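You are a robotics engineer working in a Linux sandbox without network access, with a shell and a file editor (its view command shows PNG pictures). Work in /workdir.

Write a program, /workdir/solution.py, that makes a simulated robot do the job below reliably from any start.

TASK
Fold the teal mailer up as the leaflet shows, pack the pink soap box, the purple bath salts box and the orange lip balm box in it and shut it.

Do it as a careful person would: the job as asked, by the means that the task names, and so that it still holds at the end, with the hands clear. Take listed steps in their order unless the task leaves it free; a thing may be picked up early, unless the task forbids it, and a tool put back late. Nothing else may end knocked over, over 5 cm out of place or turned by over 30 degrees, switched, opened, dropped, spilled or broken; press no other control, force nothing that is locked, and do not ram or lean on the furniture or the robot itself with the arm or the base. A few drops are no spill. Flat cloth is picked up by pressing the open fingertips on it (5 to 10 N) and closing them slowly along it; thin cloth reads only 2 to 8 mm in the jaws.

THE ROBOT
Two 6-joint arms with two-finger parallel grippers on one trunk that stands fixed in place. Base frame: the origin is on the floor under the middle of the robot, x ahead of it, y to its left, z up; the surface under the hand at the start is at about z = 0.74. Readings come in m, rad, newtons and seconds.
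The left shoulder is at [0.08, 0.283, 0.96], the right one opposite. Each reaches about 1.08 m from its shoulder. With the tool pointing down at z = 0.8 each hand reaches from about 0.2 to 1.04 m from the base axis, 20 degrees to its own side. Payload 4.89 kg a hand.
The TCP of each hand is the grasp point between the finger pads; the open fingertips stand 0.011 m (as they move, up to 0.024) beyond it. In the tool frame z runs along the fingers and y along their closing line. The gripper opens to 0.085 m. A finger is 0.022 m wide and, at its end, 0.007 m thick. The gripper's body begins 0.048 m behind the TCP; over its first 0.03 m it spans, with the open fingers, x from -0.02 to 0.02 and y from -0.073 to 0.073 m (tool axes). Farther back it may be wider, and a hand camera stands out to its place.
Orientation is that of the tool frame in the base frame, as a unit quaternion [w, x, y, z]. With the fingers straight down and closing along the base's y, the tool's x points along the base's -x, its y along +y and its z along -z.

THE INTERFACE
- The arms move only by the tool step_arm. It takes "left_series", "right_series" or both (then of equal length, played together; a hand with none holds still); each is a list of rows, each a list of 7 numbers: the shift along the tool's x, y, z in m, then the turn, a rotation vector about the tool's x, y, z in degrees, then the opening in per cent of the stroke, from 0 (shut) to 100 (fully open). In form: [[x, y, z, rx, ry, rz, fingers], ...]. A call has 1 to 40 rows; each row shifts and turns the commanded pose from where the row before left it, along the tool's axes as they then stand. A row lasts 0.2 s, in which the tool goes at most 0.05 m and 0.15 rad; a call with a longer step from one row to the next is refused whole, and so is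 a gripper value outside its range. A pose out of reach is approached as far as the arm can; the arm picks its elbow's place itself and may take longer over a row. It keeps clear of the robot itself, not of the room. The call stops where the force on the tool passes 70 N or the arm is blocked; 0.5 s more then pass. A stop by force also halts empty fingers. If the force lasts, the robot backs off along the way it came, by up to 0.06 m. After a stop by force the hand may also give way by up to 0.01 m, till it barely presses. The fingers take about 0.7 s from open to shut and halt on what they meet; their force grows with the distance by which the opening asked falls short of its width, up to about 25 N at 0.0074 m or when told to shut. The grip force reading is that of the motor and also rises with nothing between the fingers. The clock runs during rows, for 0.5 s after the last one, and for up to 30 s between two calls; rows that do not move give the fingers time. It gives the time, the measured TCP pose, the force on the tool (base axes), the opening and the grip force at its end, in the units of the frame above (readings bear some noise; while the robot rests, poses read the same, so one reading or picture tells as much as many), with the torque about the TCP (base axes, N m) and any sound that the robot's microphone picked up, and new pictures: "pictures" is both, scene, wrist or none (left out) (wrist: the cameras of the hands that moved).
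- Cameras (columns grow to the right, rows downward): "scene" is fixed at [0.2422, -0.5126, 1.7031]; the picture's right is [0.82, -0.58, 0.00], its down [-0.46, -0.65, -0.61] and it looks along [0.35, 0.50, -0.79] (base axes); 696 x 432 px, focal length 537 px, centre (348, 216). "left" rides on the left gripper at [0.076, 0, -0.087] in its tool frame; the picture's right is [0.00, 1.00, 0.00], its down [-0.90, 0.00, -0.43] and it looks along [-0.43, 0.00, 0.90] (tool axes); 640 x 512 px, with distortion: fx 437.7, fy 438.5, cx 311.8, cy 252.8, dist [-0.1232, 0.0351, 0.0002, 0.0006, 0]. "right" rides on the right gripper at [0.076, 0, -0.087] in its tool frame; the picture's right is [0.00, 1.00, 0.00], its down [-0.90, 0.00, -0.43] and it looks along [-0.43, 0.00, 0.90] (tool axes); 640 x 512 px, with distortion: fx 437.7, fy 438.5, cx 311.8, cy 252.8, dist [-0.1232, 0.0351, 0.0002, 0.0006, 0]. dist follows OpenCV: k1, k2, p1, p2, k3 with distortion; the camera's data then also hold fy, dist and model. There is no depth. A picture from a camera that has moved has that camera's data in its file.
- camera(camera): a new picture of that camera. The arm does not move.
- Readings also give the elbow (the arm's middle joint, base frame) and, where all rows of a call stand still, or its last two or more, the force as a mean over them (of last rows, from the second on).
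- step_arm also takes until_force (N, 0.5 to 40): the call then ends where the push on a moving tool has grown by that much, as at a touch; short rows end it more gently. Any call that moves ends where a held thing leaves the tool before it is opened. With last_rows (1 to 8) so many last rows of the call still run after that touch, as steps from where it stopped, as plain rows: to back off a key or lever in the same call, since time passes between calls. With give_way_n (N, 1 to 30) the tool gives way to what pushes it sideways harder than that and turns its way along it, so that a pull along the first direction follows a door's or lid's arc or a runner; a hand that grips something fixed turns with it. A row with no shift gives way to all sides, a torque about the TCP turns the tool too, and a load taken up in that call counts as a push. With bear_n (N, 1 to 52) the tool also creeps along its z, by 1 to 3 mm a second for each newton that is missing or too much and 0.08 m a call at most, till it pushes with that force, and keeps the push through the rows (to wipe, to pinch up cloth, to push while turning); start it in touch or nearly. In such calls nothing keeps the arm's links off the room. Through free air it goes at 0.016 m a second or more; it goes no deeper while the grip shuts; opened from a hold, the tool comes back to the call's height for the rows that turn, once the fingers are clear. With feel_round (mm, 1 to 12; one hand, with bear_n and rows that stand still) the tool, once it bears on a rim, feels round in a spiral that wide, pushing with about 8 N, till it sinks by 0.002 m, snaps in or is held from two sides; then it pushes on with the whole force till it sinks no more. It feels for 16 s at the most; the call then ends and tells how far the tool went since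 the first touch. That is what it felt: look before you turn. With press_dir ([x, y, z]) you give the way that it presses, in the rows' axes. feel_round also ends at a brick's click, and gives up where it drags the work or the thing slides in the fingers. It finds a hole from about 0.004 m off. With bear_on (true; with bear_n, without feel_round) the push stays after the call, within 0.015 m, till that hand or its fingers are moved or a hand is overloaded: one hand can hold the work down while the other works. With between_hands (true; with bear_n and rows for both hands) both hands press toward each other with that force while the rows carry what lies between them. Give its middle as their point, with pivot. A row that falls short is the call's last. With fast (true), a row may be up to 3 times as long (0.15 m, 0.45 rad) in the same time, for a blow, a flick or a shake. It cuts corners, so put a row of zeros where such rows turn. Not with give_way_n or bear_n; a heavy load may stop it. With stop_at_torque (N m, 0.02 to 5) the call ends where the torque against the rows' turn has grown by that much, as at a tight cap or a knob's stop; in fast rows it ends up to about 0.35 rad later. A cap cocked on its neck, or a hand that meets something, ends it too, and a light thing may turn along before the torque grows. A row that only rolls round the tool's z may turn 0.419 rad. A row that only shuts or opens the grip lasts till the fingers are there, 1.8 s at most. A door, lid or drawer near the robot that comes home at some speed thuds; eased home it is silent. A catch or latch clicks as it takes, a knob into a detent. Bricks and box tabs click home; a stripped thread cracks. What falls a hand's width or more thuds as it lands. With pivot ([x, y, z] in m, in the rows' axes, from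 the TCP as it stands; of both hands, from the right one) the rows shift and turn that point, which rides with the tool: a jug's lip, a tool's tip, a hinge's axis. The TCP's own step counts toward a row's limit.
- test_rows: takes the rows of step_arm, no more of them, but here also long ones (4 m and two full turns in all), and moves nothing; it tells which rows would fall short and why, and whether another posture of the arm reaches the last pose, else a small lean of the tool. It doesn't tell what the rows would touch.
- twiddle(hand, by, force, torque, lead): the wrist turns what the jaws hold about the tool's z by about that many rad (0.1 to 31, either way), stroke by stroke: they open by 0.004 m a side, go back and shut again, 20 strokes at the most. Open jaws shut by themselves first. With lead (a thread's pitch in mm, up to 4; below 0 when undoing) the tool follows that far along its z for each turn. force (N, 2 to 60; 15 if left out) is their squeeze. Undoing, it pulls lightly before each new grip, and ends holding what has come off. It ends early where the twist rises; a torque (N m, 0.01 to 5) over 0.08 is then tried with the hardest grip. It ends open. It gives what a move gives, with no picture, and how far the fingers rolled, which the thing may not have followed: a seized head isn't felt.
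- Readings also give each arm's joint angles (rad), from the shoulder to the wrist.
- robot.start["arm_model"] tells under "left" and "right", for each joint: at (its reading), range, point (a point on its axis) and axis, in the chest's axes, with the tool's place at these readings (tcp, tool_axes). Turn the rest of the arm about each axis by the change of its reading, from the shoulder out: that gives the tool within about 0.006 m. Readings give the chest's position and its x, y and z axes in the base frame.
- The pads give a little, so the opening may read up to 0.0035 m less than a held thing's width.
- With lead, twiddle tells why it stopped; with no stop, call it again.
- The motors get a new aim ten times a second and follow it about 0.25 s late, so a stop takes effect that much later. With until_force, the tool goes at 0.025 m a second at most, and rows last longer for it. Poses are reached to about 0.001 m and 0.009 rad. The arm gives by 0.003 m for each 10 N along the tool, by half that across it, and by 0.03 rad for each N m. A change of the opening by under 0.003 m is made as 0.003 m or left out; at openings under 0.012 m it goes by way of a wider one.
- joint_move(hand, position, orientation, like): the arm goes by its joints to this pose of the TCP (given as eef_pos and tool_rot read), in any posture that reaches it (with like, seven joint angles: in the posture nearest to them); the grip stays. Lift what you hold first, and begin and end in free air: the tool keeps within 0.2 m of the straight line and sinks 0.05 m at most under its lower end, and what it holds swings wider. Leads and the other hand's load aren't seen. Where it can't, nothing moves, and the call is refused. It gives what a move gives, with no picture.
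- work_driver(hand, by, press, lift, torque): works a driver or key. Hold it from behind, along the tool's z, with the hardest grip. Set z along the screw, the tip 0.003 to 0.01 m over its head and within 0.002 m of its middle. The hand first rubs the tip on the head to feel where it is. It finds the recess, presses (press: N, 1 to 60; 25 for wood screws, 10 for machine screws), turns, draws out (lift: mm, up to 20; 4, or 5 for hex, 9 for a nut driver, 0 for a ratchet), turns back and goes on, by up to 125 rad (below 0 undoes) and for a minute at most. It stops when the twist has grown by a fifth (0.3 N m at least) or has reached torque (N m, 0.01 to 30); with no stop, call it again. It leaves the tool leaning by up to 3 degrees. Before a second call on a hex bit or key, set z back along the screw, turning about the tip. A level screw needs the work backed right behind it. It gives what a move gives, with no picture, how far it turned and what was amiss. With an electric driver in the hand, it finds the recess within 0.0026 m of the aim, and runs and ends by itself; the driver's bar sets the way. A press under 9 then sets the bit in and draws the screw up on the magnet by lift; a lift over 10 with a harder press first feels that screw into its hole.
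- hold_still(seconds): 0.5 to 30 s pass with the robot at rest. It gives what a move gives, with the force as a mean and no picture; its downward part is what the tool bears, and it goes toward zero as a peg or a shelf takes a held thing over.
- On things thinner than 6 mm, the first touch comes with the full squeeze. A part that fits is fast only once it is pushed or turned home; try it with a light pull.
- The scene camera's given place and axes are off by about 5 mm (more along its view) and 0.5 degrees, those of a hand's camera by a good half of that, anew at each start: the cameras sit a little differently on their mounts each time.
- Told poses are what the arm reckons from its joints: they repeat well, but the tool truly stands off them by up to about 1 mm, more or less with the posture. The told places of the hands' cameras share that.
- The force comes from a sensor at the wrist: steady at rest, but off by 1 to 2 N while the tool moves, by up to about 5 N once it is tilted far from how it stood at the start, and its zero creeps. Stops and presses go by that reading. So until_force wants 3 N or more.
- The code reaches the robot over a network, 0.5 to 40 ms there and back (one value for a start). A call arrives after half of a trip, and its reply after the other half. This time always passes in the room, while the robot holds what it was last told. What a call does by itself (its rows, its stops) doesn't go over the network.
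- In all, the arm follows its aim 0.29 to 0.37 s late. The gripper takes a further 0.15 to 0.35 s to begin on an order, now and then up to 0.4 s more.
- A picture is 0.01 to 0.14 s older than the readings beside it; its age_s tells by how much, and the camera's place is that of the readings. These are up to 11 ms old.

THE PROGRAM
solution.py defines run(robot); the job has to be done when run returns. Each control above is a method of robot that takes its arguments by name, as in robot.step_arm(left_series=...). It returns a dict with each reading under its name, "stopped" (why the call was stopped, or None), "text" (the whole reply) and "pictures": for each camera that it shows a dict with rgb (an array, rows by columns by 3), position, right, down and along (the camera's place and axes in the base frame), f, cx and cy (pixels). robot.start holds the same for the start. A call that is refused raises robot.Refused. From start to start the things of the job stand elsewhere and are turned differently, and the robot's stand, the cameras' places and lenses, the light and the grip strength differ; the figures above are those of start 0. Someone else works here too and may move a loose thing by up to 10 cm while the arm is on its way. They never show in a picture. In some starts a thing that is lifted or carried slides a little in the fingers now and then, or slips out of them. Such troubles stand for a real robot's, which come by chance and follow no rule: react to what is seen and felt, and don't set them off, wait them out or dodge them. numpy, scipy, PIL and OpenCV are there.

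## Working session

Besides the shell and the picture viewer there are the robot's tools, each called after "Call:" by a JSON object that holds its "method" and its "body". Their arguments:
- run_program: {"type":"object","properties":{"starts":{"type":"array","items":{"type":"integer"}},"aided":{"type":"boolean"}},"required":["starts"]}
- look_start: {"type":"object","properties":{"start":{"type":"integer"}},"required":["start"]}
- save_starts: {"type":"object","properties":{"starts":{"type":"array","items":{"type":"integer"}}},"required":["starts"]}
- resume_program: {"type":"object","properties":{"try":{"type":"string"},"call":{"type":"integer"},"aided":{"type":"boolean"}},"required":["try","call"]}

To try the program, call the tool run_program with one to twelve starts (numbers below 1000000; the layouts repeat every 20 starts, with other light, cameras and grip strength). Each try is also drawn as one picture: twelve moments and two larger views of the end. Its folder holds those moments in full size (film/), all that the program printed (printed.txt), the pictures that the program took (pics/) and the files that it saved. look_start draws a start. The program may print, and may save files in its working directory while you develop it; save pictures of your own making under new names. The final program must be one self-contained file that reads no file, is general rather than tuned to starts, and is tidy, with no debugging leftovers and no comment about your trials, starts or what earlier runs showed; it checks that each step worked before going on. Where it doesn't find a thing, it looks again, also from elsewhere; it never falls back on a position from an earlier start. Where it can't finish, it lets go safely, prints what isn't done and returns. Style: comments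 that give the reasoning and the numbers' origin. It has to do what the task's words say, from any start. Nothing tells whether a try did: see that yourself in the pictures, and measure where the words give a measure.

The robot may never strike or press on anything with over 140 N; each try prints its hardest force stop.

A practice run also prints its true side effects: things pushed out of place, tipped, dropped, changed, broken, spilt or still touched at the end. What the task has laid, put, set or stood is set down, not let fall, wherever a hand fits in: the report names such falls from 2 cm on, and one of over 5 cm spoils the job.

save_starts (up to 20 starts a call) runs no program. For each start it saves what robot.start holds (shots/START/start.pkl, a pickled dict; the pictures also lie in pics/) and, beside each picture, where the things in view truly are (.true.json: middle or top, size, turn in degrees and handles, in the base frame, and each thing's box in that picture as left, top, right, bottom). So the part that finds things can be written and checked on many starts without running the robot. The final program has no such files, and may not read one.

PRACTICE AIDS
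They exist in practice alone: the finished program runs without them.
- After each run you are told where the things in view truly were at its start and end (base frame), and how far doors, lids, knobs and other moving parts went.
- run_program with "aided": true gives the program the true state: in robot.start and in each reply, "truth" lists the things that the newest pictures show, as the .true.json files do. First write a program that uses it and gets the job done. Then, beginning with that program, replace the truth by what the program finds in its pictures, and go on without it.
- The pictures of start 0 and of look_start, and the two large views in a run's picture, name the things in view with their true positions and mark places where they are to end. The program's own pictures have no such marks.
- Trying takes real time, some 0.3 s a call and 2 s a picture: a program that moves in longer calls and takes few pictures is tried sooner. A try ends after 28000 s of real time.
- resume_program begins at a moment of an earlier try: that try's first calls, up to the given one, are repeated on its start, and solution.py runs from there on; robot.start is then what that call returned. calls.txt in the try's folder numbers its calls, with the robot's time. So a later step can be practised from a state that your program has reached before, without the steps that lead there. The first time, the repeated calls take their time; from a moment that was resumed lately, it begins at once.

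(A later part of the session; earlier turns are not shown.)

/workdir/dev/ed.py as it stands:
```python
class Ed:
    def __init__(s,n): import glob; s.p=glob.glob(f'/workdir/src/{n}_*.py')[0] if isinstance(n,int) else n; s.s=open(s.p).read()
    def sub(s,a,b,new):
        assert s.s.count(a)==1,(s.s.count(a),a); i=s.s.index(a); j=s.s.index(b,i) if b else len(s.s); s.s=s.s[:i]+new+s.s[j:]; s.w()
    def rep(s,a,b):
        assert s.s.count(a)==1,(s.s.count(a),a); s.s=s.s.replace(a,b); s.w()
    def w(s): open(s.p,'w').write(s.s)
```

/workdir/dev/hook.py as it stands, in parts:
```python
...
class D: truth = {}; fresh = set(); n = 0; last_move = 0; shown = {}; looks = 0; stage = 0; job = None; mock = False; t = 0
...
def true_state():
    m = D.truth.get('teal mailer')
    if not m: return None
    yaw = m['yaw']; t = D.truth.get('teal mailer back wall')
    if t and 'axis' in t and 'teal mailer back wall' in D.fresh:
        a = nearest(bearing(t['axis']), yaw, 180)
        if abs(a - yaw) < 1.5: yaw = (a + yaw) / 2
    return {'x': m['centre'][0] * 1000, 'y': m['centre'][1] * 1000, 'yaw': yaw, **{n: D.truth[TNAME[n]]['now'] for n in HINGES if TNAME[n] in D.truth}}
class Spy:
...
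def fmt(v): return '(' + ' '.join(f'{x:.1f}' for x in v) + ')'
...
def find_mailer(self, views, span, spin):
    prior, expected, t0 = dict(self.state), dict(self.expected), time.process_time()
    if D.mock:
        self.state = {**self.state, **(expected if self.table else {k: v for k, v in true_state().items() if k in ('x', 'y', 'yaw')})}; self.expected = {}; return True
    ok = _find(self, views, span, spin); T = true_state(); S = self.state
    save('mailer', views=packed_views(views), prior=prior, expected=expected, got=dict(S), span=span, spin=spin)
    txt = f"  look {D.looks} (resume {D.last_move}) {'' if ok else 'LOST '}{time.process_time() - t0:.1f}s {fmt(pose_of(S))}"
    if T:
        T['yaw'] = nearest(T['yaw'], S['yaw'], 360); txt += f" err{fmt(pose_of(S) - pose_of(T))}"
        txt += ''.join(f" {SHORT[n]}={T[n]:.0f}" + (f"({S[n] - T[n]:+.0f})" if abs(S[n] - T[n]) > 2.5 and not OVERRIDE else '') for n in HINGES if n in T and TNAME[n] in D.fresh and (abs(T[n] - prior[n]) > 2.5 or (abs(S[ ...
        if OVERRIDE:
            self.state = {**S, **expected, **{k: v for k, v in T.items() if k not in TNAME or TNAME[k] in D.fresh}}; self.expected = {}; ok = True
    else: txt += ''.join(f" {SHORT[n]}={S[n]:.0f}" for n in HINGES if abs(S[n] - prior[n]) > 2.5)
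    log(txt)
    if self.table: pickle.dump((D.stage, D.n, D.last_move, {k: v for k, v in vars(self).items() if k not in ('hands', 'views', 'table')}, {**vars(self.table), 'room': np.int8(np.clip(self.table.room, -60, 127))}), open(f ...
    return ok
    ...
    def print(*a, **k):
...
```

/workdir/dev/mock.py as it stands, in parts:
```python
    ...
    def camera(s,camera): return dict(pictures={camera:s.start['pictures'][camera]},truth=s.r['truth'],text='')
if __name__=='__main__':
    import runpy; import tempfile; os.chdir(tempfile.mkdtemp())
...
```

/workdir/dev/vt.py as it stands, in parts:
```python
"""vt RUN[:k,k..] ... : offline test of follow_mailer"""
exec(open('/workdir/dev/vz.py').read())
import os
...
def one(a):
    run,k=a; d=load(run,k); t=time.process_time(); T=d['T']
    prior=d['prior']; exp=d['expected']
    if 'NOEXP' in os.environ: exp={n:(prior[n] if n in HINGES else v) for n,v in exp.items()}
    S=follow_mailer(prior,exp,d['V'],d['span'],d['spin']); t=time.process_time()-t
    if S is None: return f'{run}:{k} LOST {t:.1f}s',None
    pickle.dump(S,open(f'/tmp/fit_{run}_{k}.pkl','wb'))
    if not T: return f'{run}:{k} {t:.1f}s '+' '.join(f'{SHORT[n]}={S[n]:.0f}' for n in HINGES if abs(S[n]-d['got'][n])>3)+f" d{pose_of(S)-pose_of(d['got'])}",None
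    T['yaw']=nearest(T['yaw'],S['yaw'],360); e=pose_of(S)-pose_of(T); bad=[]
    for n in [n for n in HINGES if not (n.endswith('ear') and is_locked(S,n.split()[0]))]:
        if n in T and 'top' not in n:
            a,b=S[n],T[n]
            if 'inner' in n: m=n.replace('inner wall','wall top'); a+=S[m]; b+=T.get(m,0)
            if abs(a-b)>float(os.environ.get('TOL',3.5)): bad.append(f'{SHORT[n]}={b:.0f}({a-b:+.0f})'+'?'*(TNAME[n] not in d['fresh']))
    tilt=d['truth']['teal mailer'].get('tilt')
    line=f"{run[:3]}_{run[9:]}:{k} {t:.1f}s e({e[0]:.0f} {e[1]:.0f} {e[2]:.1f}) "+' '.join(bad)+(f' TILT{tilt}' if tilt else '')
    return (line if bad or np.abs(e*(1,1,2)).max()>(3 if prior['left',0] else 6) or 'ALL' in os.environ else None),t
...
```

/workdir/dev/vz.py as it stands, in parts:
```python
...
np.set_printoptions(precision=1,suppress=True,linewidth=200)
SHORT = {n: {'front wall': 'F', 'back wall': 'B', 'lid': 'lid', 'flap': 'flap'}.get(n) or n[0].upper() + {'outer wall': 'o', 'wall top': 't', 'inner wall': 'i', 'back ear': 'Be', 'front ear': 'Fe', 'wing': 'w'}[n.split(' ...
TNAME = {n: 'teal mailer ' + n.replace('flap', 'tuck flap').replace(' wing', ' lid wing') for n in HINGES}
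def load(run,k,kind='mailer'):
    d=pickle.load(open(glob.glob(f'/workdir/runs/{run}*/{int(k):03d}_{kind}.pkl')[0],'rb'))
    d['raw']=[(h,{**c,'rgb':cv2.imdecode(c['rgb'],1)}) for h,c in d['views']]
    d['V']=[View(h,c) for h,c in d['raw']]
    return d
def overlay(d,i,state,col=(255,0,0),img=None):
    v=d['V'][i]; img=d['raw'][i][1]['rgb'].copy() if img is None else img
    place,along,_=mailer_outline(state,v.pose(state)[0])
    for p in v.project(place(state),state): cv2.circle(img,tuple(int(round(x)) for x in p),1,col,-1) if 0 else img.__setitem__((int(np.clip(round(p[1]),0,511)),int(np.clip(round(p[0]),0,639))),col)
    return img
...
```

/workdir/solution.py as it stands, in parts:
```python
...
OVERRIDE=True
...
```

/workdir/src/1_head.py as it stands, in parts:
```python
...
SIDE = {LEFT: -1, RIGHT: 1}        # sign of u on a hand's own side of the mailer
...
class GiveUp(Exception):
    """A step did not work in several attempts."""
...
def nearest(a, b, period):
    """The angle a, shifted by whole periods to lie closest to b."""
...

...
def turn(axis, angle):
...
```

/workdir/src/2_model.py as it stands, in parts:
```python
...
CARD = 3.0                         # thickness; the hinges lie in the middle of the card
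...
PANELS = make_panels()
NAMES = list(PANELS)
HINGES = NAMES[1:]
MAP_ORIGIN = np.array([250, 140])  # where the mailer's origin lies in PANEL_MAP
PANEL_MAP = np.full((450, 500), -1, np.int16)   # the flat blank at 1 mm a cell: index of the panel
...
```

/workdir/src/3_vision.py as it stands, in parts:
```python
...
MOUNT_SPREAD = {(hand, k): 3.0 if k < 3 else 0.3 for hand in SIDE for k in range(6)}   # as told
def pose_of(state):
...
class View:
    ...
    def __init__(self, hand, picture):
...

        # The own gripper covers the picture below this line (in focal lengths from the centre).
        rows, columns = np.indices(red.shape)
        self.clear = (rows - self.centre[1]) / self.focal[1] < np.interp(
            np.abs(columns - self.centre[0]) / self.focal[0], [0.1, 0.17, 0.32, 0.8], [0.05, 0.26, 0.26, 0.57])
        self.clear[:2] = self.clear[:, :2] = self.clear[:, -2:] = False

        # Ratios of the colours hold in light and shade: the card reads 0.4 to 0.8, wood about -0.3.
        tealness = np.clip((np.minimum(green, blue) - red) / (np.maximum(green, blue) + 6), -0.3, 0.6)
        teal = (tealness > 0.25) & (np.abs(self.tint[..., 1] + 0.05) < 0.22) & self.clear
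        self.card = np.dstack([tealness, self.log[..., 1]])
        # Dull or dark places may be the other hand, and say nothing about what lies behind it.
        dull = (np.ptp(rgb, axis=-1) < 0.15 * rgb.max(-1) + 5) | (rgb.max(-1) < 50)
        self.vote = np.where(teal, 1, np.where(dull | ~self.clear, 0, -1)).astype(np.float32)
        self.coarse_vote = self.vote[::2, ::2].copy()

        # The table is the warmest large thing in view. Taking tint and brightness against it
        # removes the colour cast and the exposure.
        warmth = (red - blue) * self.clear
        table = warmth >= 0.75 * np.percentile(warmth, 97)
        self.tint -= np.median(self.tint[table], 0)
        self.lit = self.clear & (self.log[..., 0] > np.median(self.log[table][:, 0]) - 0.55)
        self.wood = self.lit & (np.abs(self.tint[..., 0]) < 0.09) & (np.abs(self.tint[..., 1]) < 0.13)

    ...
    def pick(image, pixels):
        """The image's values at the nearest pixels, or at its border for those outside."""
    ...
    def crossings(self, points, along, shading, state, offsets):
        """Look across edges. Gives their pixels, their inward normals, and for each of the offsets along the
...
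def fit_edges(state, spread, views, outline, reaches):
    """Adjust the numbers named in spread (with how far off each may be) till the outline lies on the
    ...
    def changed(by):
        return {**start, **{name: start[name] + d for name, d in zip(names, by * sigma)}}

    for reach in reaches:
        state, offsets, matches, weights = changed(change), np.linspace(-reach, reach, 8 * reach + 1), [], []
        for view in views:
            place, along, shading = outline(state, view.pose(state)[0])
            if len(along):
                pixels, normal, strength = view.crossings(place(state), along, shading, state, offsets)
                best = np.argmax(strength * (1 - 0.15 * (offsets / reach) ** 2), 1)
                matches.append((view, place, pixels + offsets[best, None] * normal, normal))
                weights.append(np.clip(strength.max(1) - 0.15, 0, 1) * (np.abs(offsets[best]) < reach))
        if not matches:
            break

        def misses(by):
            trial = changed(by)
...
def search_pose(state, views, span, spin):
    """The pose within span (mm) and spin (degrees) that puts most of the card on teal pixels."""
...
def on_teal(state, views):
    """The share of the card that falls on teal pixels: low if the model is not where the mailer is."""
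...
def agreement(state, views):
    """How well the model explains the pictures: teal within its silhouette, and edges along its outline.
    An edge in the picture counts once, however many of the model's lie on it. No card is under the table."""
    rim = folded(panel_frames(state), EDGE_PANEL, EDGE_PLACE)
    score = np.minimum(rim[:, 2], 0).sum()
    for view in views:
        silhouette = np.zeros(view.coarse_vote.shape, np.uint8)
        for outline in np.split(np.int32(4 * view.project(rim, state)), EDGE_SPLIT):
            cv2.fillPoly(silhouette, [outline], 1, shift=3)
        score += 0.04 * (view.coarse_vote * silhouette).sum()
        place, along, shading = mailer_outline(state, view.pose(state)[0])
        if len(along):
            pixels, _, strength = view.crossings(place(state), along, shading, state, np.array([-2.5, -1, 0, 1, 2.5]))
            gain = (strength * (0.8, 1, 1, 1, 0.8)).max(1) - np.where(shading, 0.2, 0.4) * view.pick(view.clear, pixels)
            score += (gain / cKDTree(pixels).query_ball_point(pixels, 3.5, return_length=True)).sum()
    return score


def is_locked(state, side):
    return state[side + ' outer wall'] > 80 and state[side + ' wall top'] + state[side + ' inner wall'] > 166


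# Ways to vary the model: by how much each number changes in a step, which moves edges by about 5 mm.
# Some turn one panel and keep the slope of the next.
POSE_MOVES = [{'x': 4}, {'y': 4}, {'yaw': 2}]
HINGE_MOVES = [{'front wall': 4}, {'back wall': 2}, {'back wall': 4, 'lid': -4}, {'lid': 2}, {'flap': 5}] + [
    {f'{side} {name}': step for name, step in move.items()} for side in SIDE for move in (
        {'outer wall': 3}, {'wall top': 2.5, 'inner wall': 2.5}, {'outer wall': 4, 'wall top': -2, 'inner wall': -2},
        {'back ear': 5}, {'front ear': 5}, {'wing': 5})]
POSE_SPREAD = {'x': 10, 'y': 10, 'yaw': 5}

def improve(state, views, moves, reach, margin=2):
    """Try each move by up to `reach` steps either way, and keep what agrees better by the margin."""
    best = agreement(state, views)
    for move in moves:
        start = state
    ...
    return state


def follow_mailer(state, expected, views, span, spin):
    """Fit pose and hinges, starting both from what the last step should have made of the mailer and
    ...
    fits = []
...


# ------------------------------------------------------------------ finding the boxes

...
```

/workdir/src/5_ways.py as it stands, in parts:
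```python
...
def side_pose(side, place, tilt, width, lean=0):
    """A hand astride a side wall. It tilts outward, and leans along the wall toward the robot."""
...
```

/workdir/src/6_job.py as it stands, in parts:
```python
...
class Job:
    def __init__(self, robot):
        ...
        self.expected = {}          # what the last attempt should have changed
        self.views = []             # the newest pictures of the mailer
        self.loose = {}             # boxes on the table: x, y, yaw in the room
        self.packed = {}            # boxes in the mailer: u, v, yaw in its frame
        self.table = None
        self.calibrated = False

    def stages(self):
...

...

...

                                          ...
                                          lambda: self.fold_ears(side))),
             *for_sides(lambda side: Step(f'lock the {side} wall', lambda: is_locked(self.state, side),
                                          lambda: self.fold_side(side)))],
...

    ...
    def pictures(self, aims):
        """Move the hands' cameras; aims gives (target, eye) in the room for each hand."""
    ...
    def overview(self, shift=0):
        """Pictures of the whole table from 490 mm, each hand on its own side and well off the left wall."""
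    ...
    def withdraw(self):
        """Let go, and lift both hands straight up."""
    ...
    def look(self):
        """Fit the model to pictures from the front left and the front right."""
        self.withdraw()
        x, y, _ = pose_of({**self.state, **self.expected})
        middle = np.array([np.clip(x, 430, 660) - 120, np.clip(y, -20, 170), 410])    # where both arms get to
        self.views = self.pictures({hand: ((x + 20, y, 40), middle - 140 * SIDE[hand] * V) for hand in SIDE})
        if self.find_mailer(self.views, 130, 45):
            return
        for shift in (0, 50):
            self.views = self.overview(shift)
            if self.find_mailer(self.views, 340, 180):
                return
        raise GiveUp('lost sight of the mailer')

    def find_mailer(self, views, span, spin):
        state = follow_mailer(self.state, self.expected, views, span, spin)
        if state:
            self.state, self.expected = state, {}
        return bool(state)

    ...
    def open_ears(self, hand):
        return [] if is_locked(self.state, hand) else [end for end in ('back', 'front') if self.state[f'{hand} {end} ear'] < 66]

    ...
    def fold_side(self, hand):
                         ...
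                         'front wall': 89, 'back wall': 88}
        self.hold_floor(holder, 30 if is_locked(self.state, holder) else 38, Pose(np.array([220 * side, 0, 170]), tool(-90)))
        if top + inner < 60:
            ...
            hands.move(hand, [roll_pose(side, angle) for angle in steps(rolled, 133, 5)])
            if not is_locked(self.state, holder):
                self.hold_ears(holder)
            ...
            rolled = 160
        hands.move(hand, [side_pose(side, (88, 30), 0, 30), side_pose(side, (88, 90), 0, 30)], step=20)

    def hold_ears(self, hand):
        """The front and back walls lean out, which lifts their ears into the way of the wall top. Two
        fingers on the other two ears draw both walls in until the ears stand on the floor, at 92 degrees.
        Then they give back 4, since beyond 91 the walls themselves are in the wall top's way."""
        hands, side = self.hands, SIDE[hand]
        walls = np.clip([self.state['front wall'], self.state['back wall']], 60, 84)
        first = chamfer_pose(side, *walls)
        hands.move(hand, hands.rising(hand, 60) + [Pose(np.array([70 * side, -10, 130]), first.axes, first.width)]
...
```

View /workdir/view/t.png

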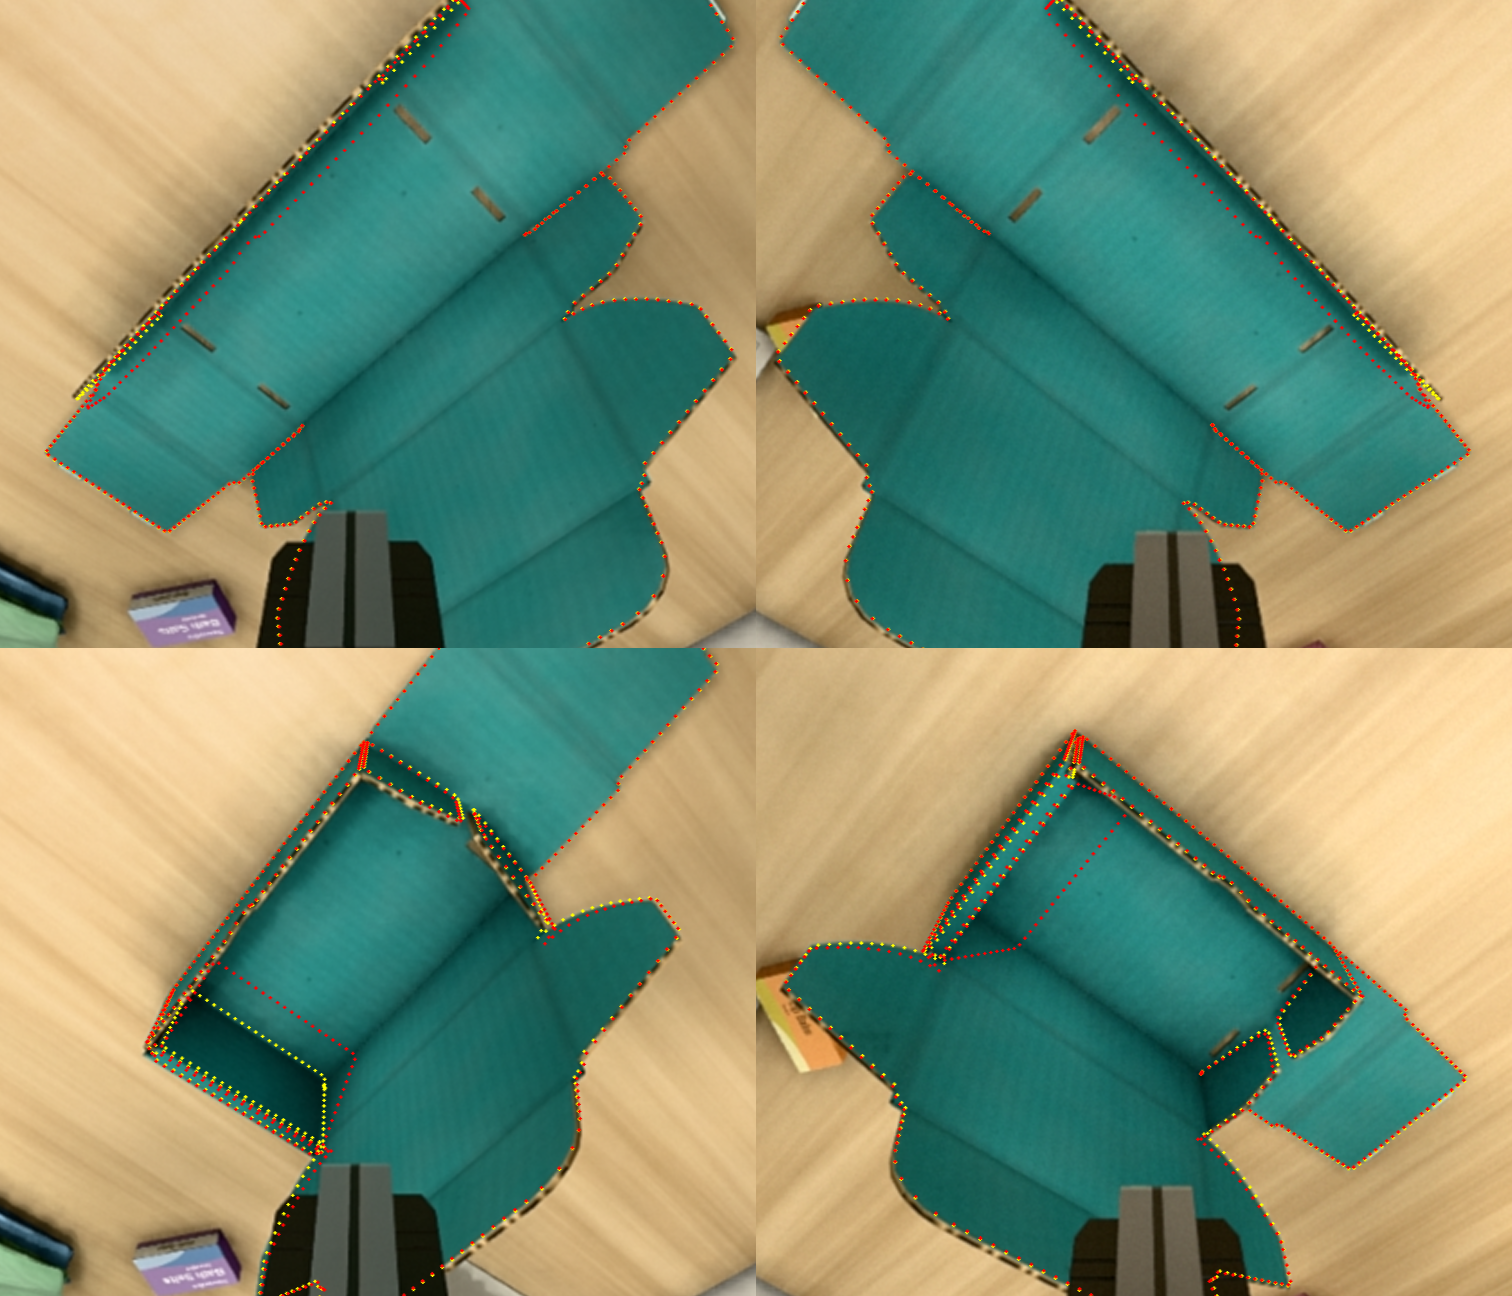

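```bash
cd /workdir; cat > /tmp/e.py <<'EOF'
exec(open('/workdir/dev/ed.py').read())
e=Ed(3)
e.rep("+ 6), -0.3, 0.6)","+ 6), -0.3, 0.4)")
e.rep("""        self.wood = self.lit &""","""        # The holes in the fluting of a cut edge are dark and not teal.
        self.holes = cv2.dilate(np.uint8(self.clear & ~self.lit & (tealness < 0.1)), np.ones((5, 5)))
        self.wood = self.lit &""")
e.rep("""            pixels, _, strength = view.crossings(""","""            pixels, normal, strength = view.crossings(""")
e.rep("""            gain = (strength * (0.8, 1, 1, 1, 0.8)).max(1) - np.where(shading, 0.2, 0.4) * view.pick(view.clear, pixels)
""","""            gain = (strength * (0.8, 1, 1, 1, 0.8)).max(1) + view.pick(view.clear, pixels) * np.where(
                shading, -0.2, 0.5 * view.pick(view.holes, pixels - 1.5 * normal) - 0.5)
""")
e.sub("def follow_mailer(","# ------------------------------------------------------------------ finding the boxes",'''def follow_mailer(state, expected, locked, views, span, spin):
    """Fit pose and hinges, starting both from what the last step should have made of the mailer and
    from what it was before. Gives None if neither comes to lie on the teal in the pictures."""
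    fixed = {f'{side} {name}' for side in locked for name in SIDE_PANELS}
    moves = [move for move in HINGE_MOVES if not fixed & set(move)]
    changing = [move for move in moves if set(move) & set(expected)]
    spread = {**POSE_SPREAD, **{name: 4 if name in expected else 0.6 for name in HINGES if name not in fixed}}
    fits = []
    for guess in [{**state, **expected}] + [state] * bool(changing):
        guess = improve(search_pose(guess, views, span, spin), views, POSE_MOVES * 2, 4, 0)
        guess = fit_edges(guess, POSE_SPREAD, views, mailer_outline, (6, 3))
        guess = improve(improve(guess, views, changing, 30, 5), views, POSE_MOVES + changing, 4, 2)
        fits.append(fit_edges(guess, spread, views, mailer_outline, (5, 3)))
    state = improve(max(fits, key=lambda fit: agreement(fit, views)), views, moves, 24, 8)
    state = fit_edges(state, spread, views, mailer_outline, (4, 3, 2, 2))
    return state if on_teal(state, views) > 0.6 else None


''')
e.rep("reach, margin=2):","reach, margin):")
e.sub("def is_locked(","# Ways to vary","")
e=Ed(2)
e.rep("MAP_ORIGIN = np","SIDE_PANELS = ('outer wall', 'wall top', 'inner wall', 'back ear', 'front ear')   # what a locked wall holds\nMAP_ORIGIN = np")
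e=Ed('/workdir/dev/vz.py'); e.rep("def overlay(","def is_locked(state, side): return state[side + ' outer wall'] > 80 and state[side + ' wall top'] + state[side + ' inner wall'] > 166\ndef overlay(")
e=Ed('/workdir/dev/vt.py'); e.rep("follow_mailer(prior,exp,","follow_mailer(prior,exp,[s for s in SIDE if is_locked(prior,s)],")
EOF
python3 /tmp/e.py; export OMP_NUM_THREADS=1 OPENBLAS_NUM_THREADS=1; time python3 dev/vt.py 060 055
```

```text
060_10:1 8.5s e(-5 -2 -0.3) Ri=0(-6)
060_10:12 2.8s e(1 -3 -0.2) flap=0(+5)?
060_10:15 2.9s e(0 -3 -0.1) flap=0(-5)?
060_10:16 2.8s e(2 -4 0.5) flap=0(+5)?
060_10:19 2.6s e(2 -3 0.0) Ri=-0(-6)?
060_3:1 8.4s e(1 -1 1.2) LBe=0(+30) Lw=0(+30)
060_3:12 4.9s e(1 -1 0.1) flap=14(-13)
060_3:13 4.3s e(0 -1 0.1) B=76(+4) lid=9(-6) Rw=0(-5)
060_3:17 7.3s e(1 1 0.6) B=91(-5)? lid=-1(+8) flap=13(-4)
060_3:42 4.3s e(2 -1 -0.2) lid=90(+4) flap=90(+21)?
060_6:12 5.1s e(-0 1 -0.2) B=-0(+7)? lid=14(-10)?
060_6:13 3.3s e(0 1 -0.6) lid=16(+7)? flap=14(-19)?
060_6:14 5.0s e(-1 2 -0.5) B=-0(+11)? lid=16(+49)?
060_6:15 4.3s e(-0 2 -0.6) B=-0(+60)? flap=14(+20)? RBe=0(-10)
060_6:16 4.3s e(-0 2 -0.7) B=-0(+61)? flap=14(+15)? RBe=0(-11)
060_6:17 4.7s e(0 2 -0.8) B=-0(+60)? flap=14(+20)? RBe=0(-11)
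060_6:18 4.8s e(-0 2 -0.6) B=-0(+67)? lid=16(-14)? flap=14(+25)? LBe=0(-15) RBe=0(-12)
055_19:1 10.6s e(-1 2 0.2) Ri=0(-6)?
055_19:6 3.4s e(0 2 0.1) Li=0(-6) Ri=0(-6)
055_19:7 3.5s e(0 3 -0.0) Li=0(-6) Ri=-0(+4)
055_19:8 3.5s e(1 2 0.2) Ri=-0(+4)
055_19:15 8.1s e(67 2 0.6) F=80(-6) B=81(+11)? lid=-1(+6)? Lo=1(+71) Li=1(+39) LFe=80(-68) Lw=-0(+96)? Ro=51(+44) Ri=111(-148) RBe=79(-96) Rw=-1(+31)? TILT76
055_19:16 3.9s e(67 3 -0.8) F=81(-5) B=75(+23)? lid=-1(+4)? Lo=0(+73) Li=1(+35) LBe=78(-95) LFe=80(-80) Lw=-0(+21)? Rw=-1(+26)? TILT75
055_19:17 4.0s e(71 2 0.0) F=81(-12) B=73(+27)? Lo=0(+72) Li=1(+35) LBe=78(-95) LFe=80(-70) Lw=-0(+21)? RBe=78(-50) Rw=-1(+36)? TILT73
055_19:18 4.4s e(97 12 -47.7) F=81(-28) B=70(+5)? lid=-1(+62)? flap=16(+45)? Lo=0(+92) Li=1(+23) Lw=-0(+56)? Ro=47(+19) TILT70
055_19:19 3.9s e(92 9 -38.9) F=81(-16) B=70(+19)? lid=-1(+44)? flap=16(+55)? Lo=-0(+72) Li=1(+75) Lw=-0(+96)? Ro=47(+24) TILT69
055_19:20 4.5s e(110 4 -63.8) F=81(-52) B=69(-9)? lid=-1(+30)? Lo=-0(+92) Li=1(+28) LFe=80(+30) Lw=-0(-14)? Ro=46(+12) TILT69
055_19:21 4.1s e(70 -0 0.7) F=81(-12) B=78(+22)? lid=-1(+7)? Lo=-0(+72) Li=1(+35) LBe=78(-95) LFe=80(-75) Lw=-0(+36)? Rw=-1(+36)? TILT78
055_19:22 8.7s e(69 -2 0.4) F=81(-13) B=78(+21)? lid=-1(+10)? Lo=1(+71) Li=1(+35) LBe=78(-90) LFe=80(-75) Lw=-0(+36)? RBe=79(-20) Rw=-1(+46)? TILT79
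055_19:23 8.8s e(70 -1 0.7) F=81(-13) B=76(+22)? lid=-1(+10)? Lo=1(+71) Li=1(+35) LBe=78(-90) LFe=80(-65) Lw=-0(+36)? RBe=79(-20) Rw=-1(+46)? TILT77
055_19:24 8.9s e(68 -1 0.9) F=81(-11) B=77(+23)? lid=-1(+6)? Lo=1(+73) Li=1(+35) LBe=78(-95) LFe=80(-75) Lw=-0(+36)? Ro=44(+5) Ri=111(-8) RBe=78(-64) Rw=-1(+46)? TILT79
055_19:25 4.0s e(72 -1 0.2) F=81(-12) B=76(+24)? lid=-1(+8)? Lo=0(+72) Li=1(+35) LBe=78(-90) LFe=80(-70) Lw=-0(+36)? RBe=78(-60) Rw=-1(+41)? TILT76
055_19:26 4.1s e(77 -6 2.1) F=81(-16) B=74(+21)? lid=-1(+13)? Lo=0(+72) Li=1(+30) LBe=78(-90) LFe=80(-70) Lw=-0(+31)? Ro=44(+6) Rw=-1(+51)? TILT74
055_19:27 4.1s e(73 1 0.7) F=81(-12) B=74(+25)? lid=-1(+7)? Lo=0(+72) Li=1(+35) LBe=78(-95) LFe=80(-75) Lw=-0(+31)? RBe=78(-70) Rw=-1(+41)? TILT74
055_3:1 10.9s e(-2 -5 1.2) Rw=0(+5)?
055_3:15 4.7s e(-4 0 -0.9) F=71(+5) Ro=0(+16)? Ri=-0(-16)? Rw=0(-10)
055_3:17 8.1s e(7 -3 2.0) F=80(-4) LFe=76(-8) RBe=74(+16) RFe=82(-13) Rw=0(+20)
055_3:18 7.6s e(43 -1 -69.7) F=80(-50) B=66(-57)? lid=2(+100) Lo=-0(+60)? LBe=73(-36) Ro=38(+49)? Ri=85(+108) Rw=0(+10)
055_3:20 7.4s e(17 -0 0.0) F=78(-13) B=62(+16)? lid=2(-12) RFe=65(-63)
055_3:21 3.5s e(45 28 -72.4) F=78(-12) B=60(+8)? LBe=69(-65) Lw=-1(+45) Ro=17(+64)? RBe=59(-75)
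055_3:22 4.1s e(21 -5 5.6) F=78(-20) B=51(+16)? flap=14(-5) LBe=69(+5) Ro=23(-5)? RBe=94(-14) RFe=92(-92) Rw=0(+10)
055_3:23 3.1s e(143 -29 56.3) F=78(-40) B=54(+35)? LBe=69(-45) LFe=76(-80) Ro=25(+65)? Ri=72(-45) RBe=94(-95) RFe=92(-25) Rw=0(+70)
055_3:24 3.2s e(128 -48 50.3) F=78(-16) B=54(+28)? LBe=69(-50) LFe=76(-85) Ro=25(+65)? Rw=0(+85)
055_3:25 3.4s e(148 -33 59.8) F=78(-44) B=54(+34)? LBe=69(-50) LFe=76(-80) Ro=25(+65)? Ri=72(+100) Rw=0(+80)
055_3:26 3.1s e(139 -35 55.4) F=78(-32) B=54(+34)? LBe=69(-45) LFe=76(-80) Ro=25(+65)? RBe=94(-105) Rw=0(+75)
055_3:27 3.4s e(20 -3 5.5) F=78(-12) B=54(+14)? LBe=69(+5) RFe=92(-80) Rw=0(+10)
055_3:28 3.0s e(20 -3 5.3) F=78(-20) B=54(+14)? LBe=69(+5) RFe=92(-100) Rw=0(+10)
98 looks; time mean 4.2 max 10.9
real	3m40.230s
user	7m12.636s
sys	0m1.015s
```

```bash
cd /workdir; cat > /tmp/h.py <<'EOF'
exec(open('/workdir/dev/vz.py').read())
d=load('060_start3',16)
for n in ('teal mailer','teal mailer back wall','teal mailer lid','teal mailer front wall','teal mailer right outer wall','teal mailer right front ear'): print({k:v for k,v in d['truth'][n].items() if k not in('box','name')})
def panel_frames(state):
    turns, shifts = [turn(Z, state['yaw'])], [np.array([state['x'], state['y'], state.get('z',0)])]
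    for name in HINGES:
        panel = PANELS[name]; parent = NAMES.index(panel.parent)
        fold = turn((panel.outward[1], -panel.outward[0], 0), state[name])
        hinge = (panel.hinge+state.get('h'+name.split(' ',1)[-1],0)) * panel.outward + (CARD / 2+state.get('hz',0)) * Z
        turns.append(turns[parent] @ fold); shifts.append(turns[parent] @ (hinge - fold @ hinge) + shifts[parent])
    return np.array(turns), np.array(shifts)
for k in (13,14,15,16,17,18,21,39,40,41):
    d=load('060_start3',k); S={**d['prior'],**d['T'],'hz':0,'z':0,'hwall':0,'hlid':0}
    f=fit_edges(S,{**POSE_SPREAD,'hz':3,'hwall':3},d['V'],mailer_outline,(4,3,2,2))
    g=fit_edges({**S,**{n:f[n] for n in POSE_SPREAD}},{**POSE_SPREAD,'back wall':4,'lid':4,'flap':4,'front wall':4},d['V'],mailer_outline,(4,3,2,2))
    print(k,pose_of(f)-pose_of(S),'hz %.1f hwall %.1f'%(f['hz'],f['hwall']),'|',pose_of(g)-pose_of(S),np.array([g[n]-S[n] for n in ('front wall','back wall','lid','flap')]), [TNAME[n] in d['fresh'] for n in ('back wall','lid')])
EOF
python3 /tmp/h.py
```

```text
{'centre': [0.452, 0.024, 0.741], 'size': [0.186, 0.113, 0.003], 'yaw': -90.0, 'tilt': 0, 'foot_top_z': [0.74, 0.743]}
{'centre': [0.519, 0.024, 0.772], 'moves': 'turns', 'axis': [0.0, -1.0, 0.0], 'pivot': [0.508, 0.024, 0.741], 'now': 70.4, 'shut_open': [90.0, 0.0]}
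{'centre': [0.542, 0.024, 0.856], 'moves': 'turns', 'axis': [0.0, -1.0, 0.0], 'pivot': [0.53, 0.024, 0.803], 'now': 7.2, 'shut_open': [90.0, 0.0]}
{'centre': [0.384, 0.025, 0.772], 'moves': 'turns', 'axis': [0.0, 1.0, 0.0], 'pivot': [0.395, 0.025, 0.741], 'now': 70.4, 'shut_open': [90.0, 0.0]}
{'centre': [0.451, -0.102, 0.742], 'moves': 'turns', 'axis': [-1.0, 0.0, 0.0], 'pivot': [0.451, -0.069, 0.741], 'now': 0.0, 'shut_open': [90.0, 0.0]}
{'centre': [0.408, -0.069, 0.779], 'handles': [[0.427, -0.071, 0.782]], 'moves': 'turns', 'axis': [-0.34, 0.0, 0.94], 'pivot': [0.384, -0.065, 0.773], 'now': 82.3, 'shut_open': [90.0, 0.0]}
13 [ 0.7 -1.1  0.1] hz 0.1 hwall -0.5 | [ 0.3 -1.2  0.1] [ 0.8 -0.5  0.3  0.4] [True, True]
14 [ 0.9 -0.6  0.1] hz 0.4 hwall -1.0 | [ 0.7 -0.9  0.1] [ 0.7 -1.   0.7  0.5] [True, True]
15 [0.4 0.2 0.1] hz 0.2 hwall -0.9 | [ 0.4 -0.3  0.1] [ 0.5 -1.1  1.   0. ] [True, True]
16 [ 0.4  0.2 -0.2] hz -0.1 hwall -0.8 | [ 0.3  0.1 -0.1] [ 0.6 -1.5  1.7 -0.2] [True, True]
17 [ 1.  -0.5  0.5] hz 0.2 hwall -0.3 | [ 1.2 -0.4  0.6] [-0.3 -0.9  1.3 -0.3] [False, True]
18 [ 0.7 -1.  -0.2] hz -0.3 hwall 0.2 | [ 0.9 -1.4 -0.1] [-0.4  0.1  0.   0.1] [False, True]
21 [ 1.  -0.4  0.3] hz -0.4 hwall 0.5 | [ 0.9 -0.3  0.3] [-0.2 -0.4  1.  -0.4] [False, True]
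39 [0.9 0.2 0.2] hz 0.0 hwall -0.0 | [1.2 0.5 0.3] [-0.6 -1.   1.8 -1. ] [False, True]
40 [0.5 0.1 0.2] hz -1.0 hwall 0.2 | [1.4 0.4 0.3] [-0.6  1.3 -1.2 -1. ] [False, True]
41 [0.7 0.2 0.6] hz -0.2 hwall -0.1 | [1.2 0.4 0.6] [-0.6  0.   0.6 -0.9] [False, True]
```

```bash
cd /workdir; cat > /tmp/e.py <<'EOF'
exec(open('/workdir/dev/ed.py').read())
e=Ed(3)
e.rep("{'back wall': 4, 'lid': -4}, {'lid': 2}, {'flap': 5}] + [","{'back wall': 3, 'lid': -4.5, 'flap': 2},\n               {'lid': 2}, {'lid': 3, 'flap': -6}, {'flap': 5}] + [")
e.rep("# Some turn one panel and keep the slope of the next.","# Some turn one panel and turn the next one back, so that its far end stays.")
e.sub("def follow_mailer(","    fits = []",'''def follow_mailer(state, expected, free, views, span, spin):
    """Fit the pose and the free hinges, starting both from what the last step should have made of the
    mailer and from what it was before. Gives None if neither comes to lie on the teal in the pictures."""
    moves = [move for move in HINGE_MOVES if set(move) <= free]
    changing = [move for move in moves if set(move) & set(expected)]
    spread = {**POSE_SPREAD, **{name: 4 if name in expected else 1 for name in free}}
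''')
e.rep("views, moves, 24, 8)","views, moves, 24, 5)")
e=Ed(6)
e.rep("""        self.views = []  ""","""        self.free = set()           # hinges that have been worked on, and that no locked wall holds
        self.locked = set()         # sides whose wall has clicked home
        self.views = []  """)
e.s=e.s.replace("is_locked(self.state, hand)","hand in self.locked").replace("not is_locked(self.state, holder)","holder not in self.locked").replace("is_locked(self.state, holder)","holder in self.locked").replace("is_locked(self.state, side)","side in self.locked"); e.w()
e.rep("""        state = follow_mailer(self.state, self.expected, views, span, spin)
""","""        self.free |= set(self.expected) & set(HINGES)
        state = follow_mailer(self.state, self.expected, self.free, views, span, spin)
""")
e.rep("""side_pose(side, (88, 90), 0, 30)], step=20)
""","""side_pose(side, (88, 90), 0, 30)], step=20)
        self.look()
        state = self.state
        if hands.clicked and state[hand + ' outer wall'] > 80 and state[hand + ' wall top'] + state[hand + ' inner wall'] > 160:
            held = {f'{hand} {name}': 90 for name in SIDE_PANELS}
            self.locked.add(hand)
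            self.state.update(held)
            self.free -= set(held)
""")
e.rep("""        \"\"\"Fit the model to pictures from the front left and the front right.\"\"\"
        self.withdraw()
""","""        \"\"\"Fit the model to pictures from the front left and the front right.\"\"\"
        if self.hands.reading is self.last_look:
            return
        self.withdraw()
""")
e.rep("""        if self.find_mailer(self.views, 130, 45):
            return
        for shift in (0, 50):
            self.views = self.overview(shift)
            if self.find_mailer(self.views, 340, 180):
                return
        raise GiveUp('lost sight of the mailer')
""","""        if not (self.find_mailer(self.views, 130, 45)
                or any(self.find_mailer(self.overview(shift), 340, 180) for shift in (0, 50))):
            raise GiveUp('lost sight of the mailer')
        self.last_look = self.hands.reading
""")
e.rep("""            self.state, self.expected = state, {}
""","""            self.state, self.expected, self.views = state, {}, views
""")
e.rep("""        self.table = None
""","""        self.table = None
        self.last_look = None       # the arms' readings at that time: while they stand, nothing has been moved
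""")
e=Ed('/workdir/dev/hook.py')
e.rep("('hands', 'views', 'table')","('hands', 'views', 'table', 'last_look')")
e.rep("got=dict(S), span","got=dict(S), free=set(self.free), span")
e.rep(" and TNAME[n] in D.fresh and (abs"," and (TNAME[n] in D.fresh or not OVERRIDE) and not (n.endswith('ear') and n not in self.free) and 'top' not in n and (abs")
e.rep("""if abs(S[n] - T[n]) > 2.5 and not OVERRIDE else '')""","""+ '?' * (TNAME[n] not in D.fresh) if abs(S[n] - T[n]) > 2.5 and not OVERRIDE else '')""")
e.rep("""txt += f" err{fmt(pose_of(S) - pose_of(T))}"
""","""txt += f" err{fmt(pose_of(S) - pose_of(T))}"
        if not OVERRIDE:
            S, T, prior = ({**A, **{h + ' inner wall': A[h + ' inner wall'] + A.get(h + ' wall top', 0) for h in SIDE if h + ' inner wall' in A}} for A in (S, T, prior))
        if D.truth['teal mailer'].get('tilt'): txt += f" TILT{D.truth['teal mailer']['tilt']}"
""")
EOF
python3 /tmp/e.py; grep -n "locked" src/6_job.py | cut -c1-150
cat > dev/vt.py <<'EOF'
"""vt RUN[:k,k..] ... : offline test of follow_mailer (CHAIN=1: own results as priors; NOEXP=1)"""
exec(open('/workdir/dev/vz.py').read())
import os
from multiprocessing import Pool
def seq(a):
    run,ks=a; out=[]; ts=[]; last=None; free=set()
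    for k in ks:
        d=load(run,k); t=time.process_time(); T=d['T']; prior=d['prior']; exp=d['expected']
        if last and 'CHAIN' in os.environ: prior={**last,**{m:prior[m] for m in MOUNT_SPREAD}}
        free=d.get('free') or (free|set(exp)&set(HINGES))
        for s in SIDE:
            if 'free' not in d and is_locked(prior,s): h={f'{s} {n}':90 for n in SIDE_PANELS}; free-=set(h); prior.update(h)
        if 'NOEXP' in os.environ: exp={n:(prior[n] if n in HINGES else v) for n,v in exp.items()}
        S=follow_mailer(prior,exp,free,d['V'],d['span'],d['spin']); t=time.process_time()-t; ts.append(t); tag=f"{run[:3]}_{run[9:]}:{k} {t:.1f}s "
        if S is None: out.append(tag+'LOST'); continue
        last=S; pickle.dump(S,open(f'/tmp/fit_{run}_{k}.pkl','wb'))
        if 'QUAL' in os.environ: tag+=f"q{np.round(quality(S,d['V']),2)} "
        if not T:
            l=' '.join(f'{SHORT[n]}={S[n]:.0f}({d["got"][n]:.0f})' for n in HINGES if abs(S[n]-d['got'][n])>4 and 'top' not in n); e=pose_of(S)-pose_of(d['got'])
            if l or np.abs(e).max()>2 or 'ALL' in os.environ: out.append(tag+l+f' d{e}')
            continue
        T['yaw']=nearest(T['yaw'],S['yaw'],360); e=pose_of(S)-pose_of(T); bad=[]
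        for n in free:
            if n in T and 'top' not in n:
                a,b=S[n],T[n]
                if 'inner' in n: m=n.replace('inner wall','wall top'); a+=S[m]; b+=T.get(m,0)
                if abs(a-b)>float(os.environ.get('TOL',3.5)): bad.append(f'{SHORT[n]}={b:.0f}({a-b:+.0f})'+'?'*(TNAME[n] not in d['fresh']))
        tilt=d['truth']['teal mailer'].get('tilt')
        if bad or np.abs(e*(1,1,2)).max()>(3 if prior['left',0] else 7) or 'ALL' in os.environ:
            out.append(tag+f"e({e[0]:.0f} {e[1]:.0f} {e[2]:.1f}) "+' '.join(sorted(bad))+(f' TILT{tilt}' if tilt else ''))
    return out,ts
if __name__=='__main__':
    jobs=[]
    for a in sys.argv[1:]:
        run,*ks=a.split(':')
        for r in sorted(glob.glob(f'/workdir/runs/{run}' if 'start' in run else f'/workdir/runs/{run}*')):
            al=sorted(int(f.split('/')[-1][:3]) for f in glob.glob(r+'/*_mailer.pkl'))
            if ks: al=[k for k in al if int(ks[0].split('-')[0])<=k<=int(ks[0].split('-')[1])] if '-' in ks[0] else [int(k) for k in ks[0].split(',')]
            jobs.append((r.split('/')[-1],al))
    cv2.setNumThreads(1); ts=[]
    with Pool(2) as p:
        for l,t in p.imap(seq,jobs):
            if l: print(*l,sep='\n',flush=True)
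            ts+=t
    print(len(ts),'looks; time mean',np.mean(ts).round(1),'max',np.max(ts).round(1))
EOF
export OMP_NUM_THREADS=1 OPENBLAS_NUM_THREADS=1; time CHAIN=1 python3 dev/vt.py 060 055_start19:1-14 055_start3:1-18
```

```text
30:        self.free = set()           # hinges that have been worked on, and that no locked wall holds
31:        self.locked = set()         # sides whose wall has clicked home
58:             *for_sides(lambda side: Step(f'lock the {side} wall', lambda: side in self.locked,
78:            except Blocked as why:
89:        except Blocked:
122:            except Blocked as why:
337:        return [] if hand in self.locked else [end for end in ('back', 'front') if self.state[f'{hand} {end} ear'] < 66]
363:        self.hold_floor(holder, 30 if holder in self.locked else 38, Pose(np.array([220 * side, 0, 170]), tool(-90)))
382:            if holder not in self.locked:
393:            self.locked.add(hand)
494:            raise Blocked('the fingers met something above the table')
497:            raise Blocked('the box is not between the fingers')
060_3:12 4.4s e(1 -1 0.1) flap=14(-14)
060_3:17 6.9s e(1 1 0.7) B=91(-4)? lid=-1(+6)
060_3:18 7.6s e(1 -2 -0.1) lid=-1(+4)
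060_3:21 2.0s e(1 1 0.5) lid=-1(+4)
060_3:41 3.9s e(1 0 0.6) lid=-0(-4)
060_3:42 5.5s e(2 -1 -0.4) flap=90(+21)?
055_3:15 2.8s e(0 -0 0.3) B=63(-4) lid=14(+5)
055_3:16 3.1s e(1 -1 -0.1) lid=14(+4)
055_3:17 7.2s e(0 0 0.1) LFe=76(+6) RFe=82(-4) Ri=93(-37) Ro=50(+14)?
055_3:18 7.4s e(1 -0 0.4) LFe=78(+5)
75 looks; time mean 2.2 max 7.6
real	1m49.433s
user	3m0.434s
sys	0m0.669s
```

```bash
cd /workdir; SC=1.8 dev/vv 055_start3 17 060_start3 17
```

```text
agree fit 1490.1 truth 1563.0
agree fit 1241.9 truth 1245.1
```

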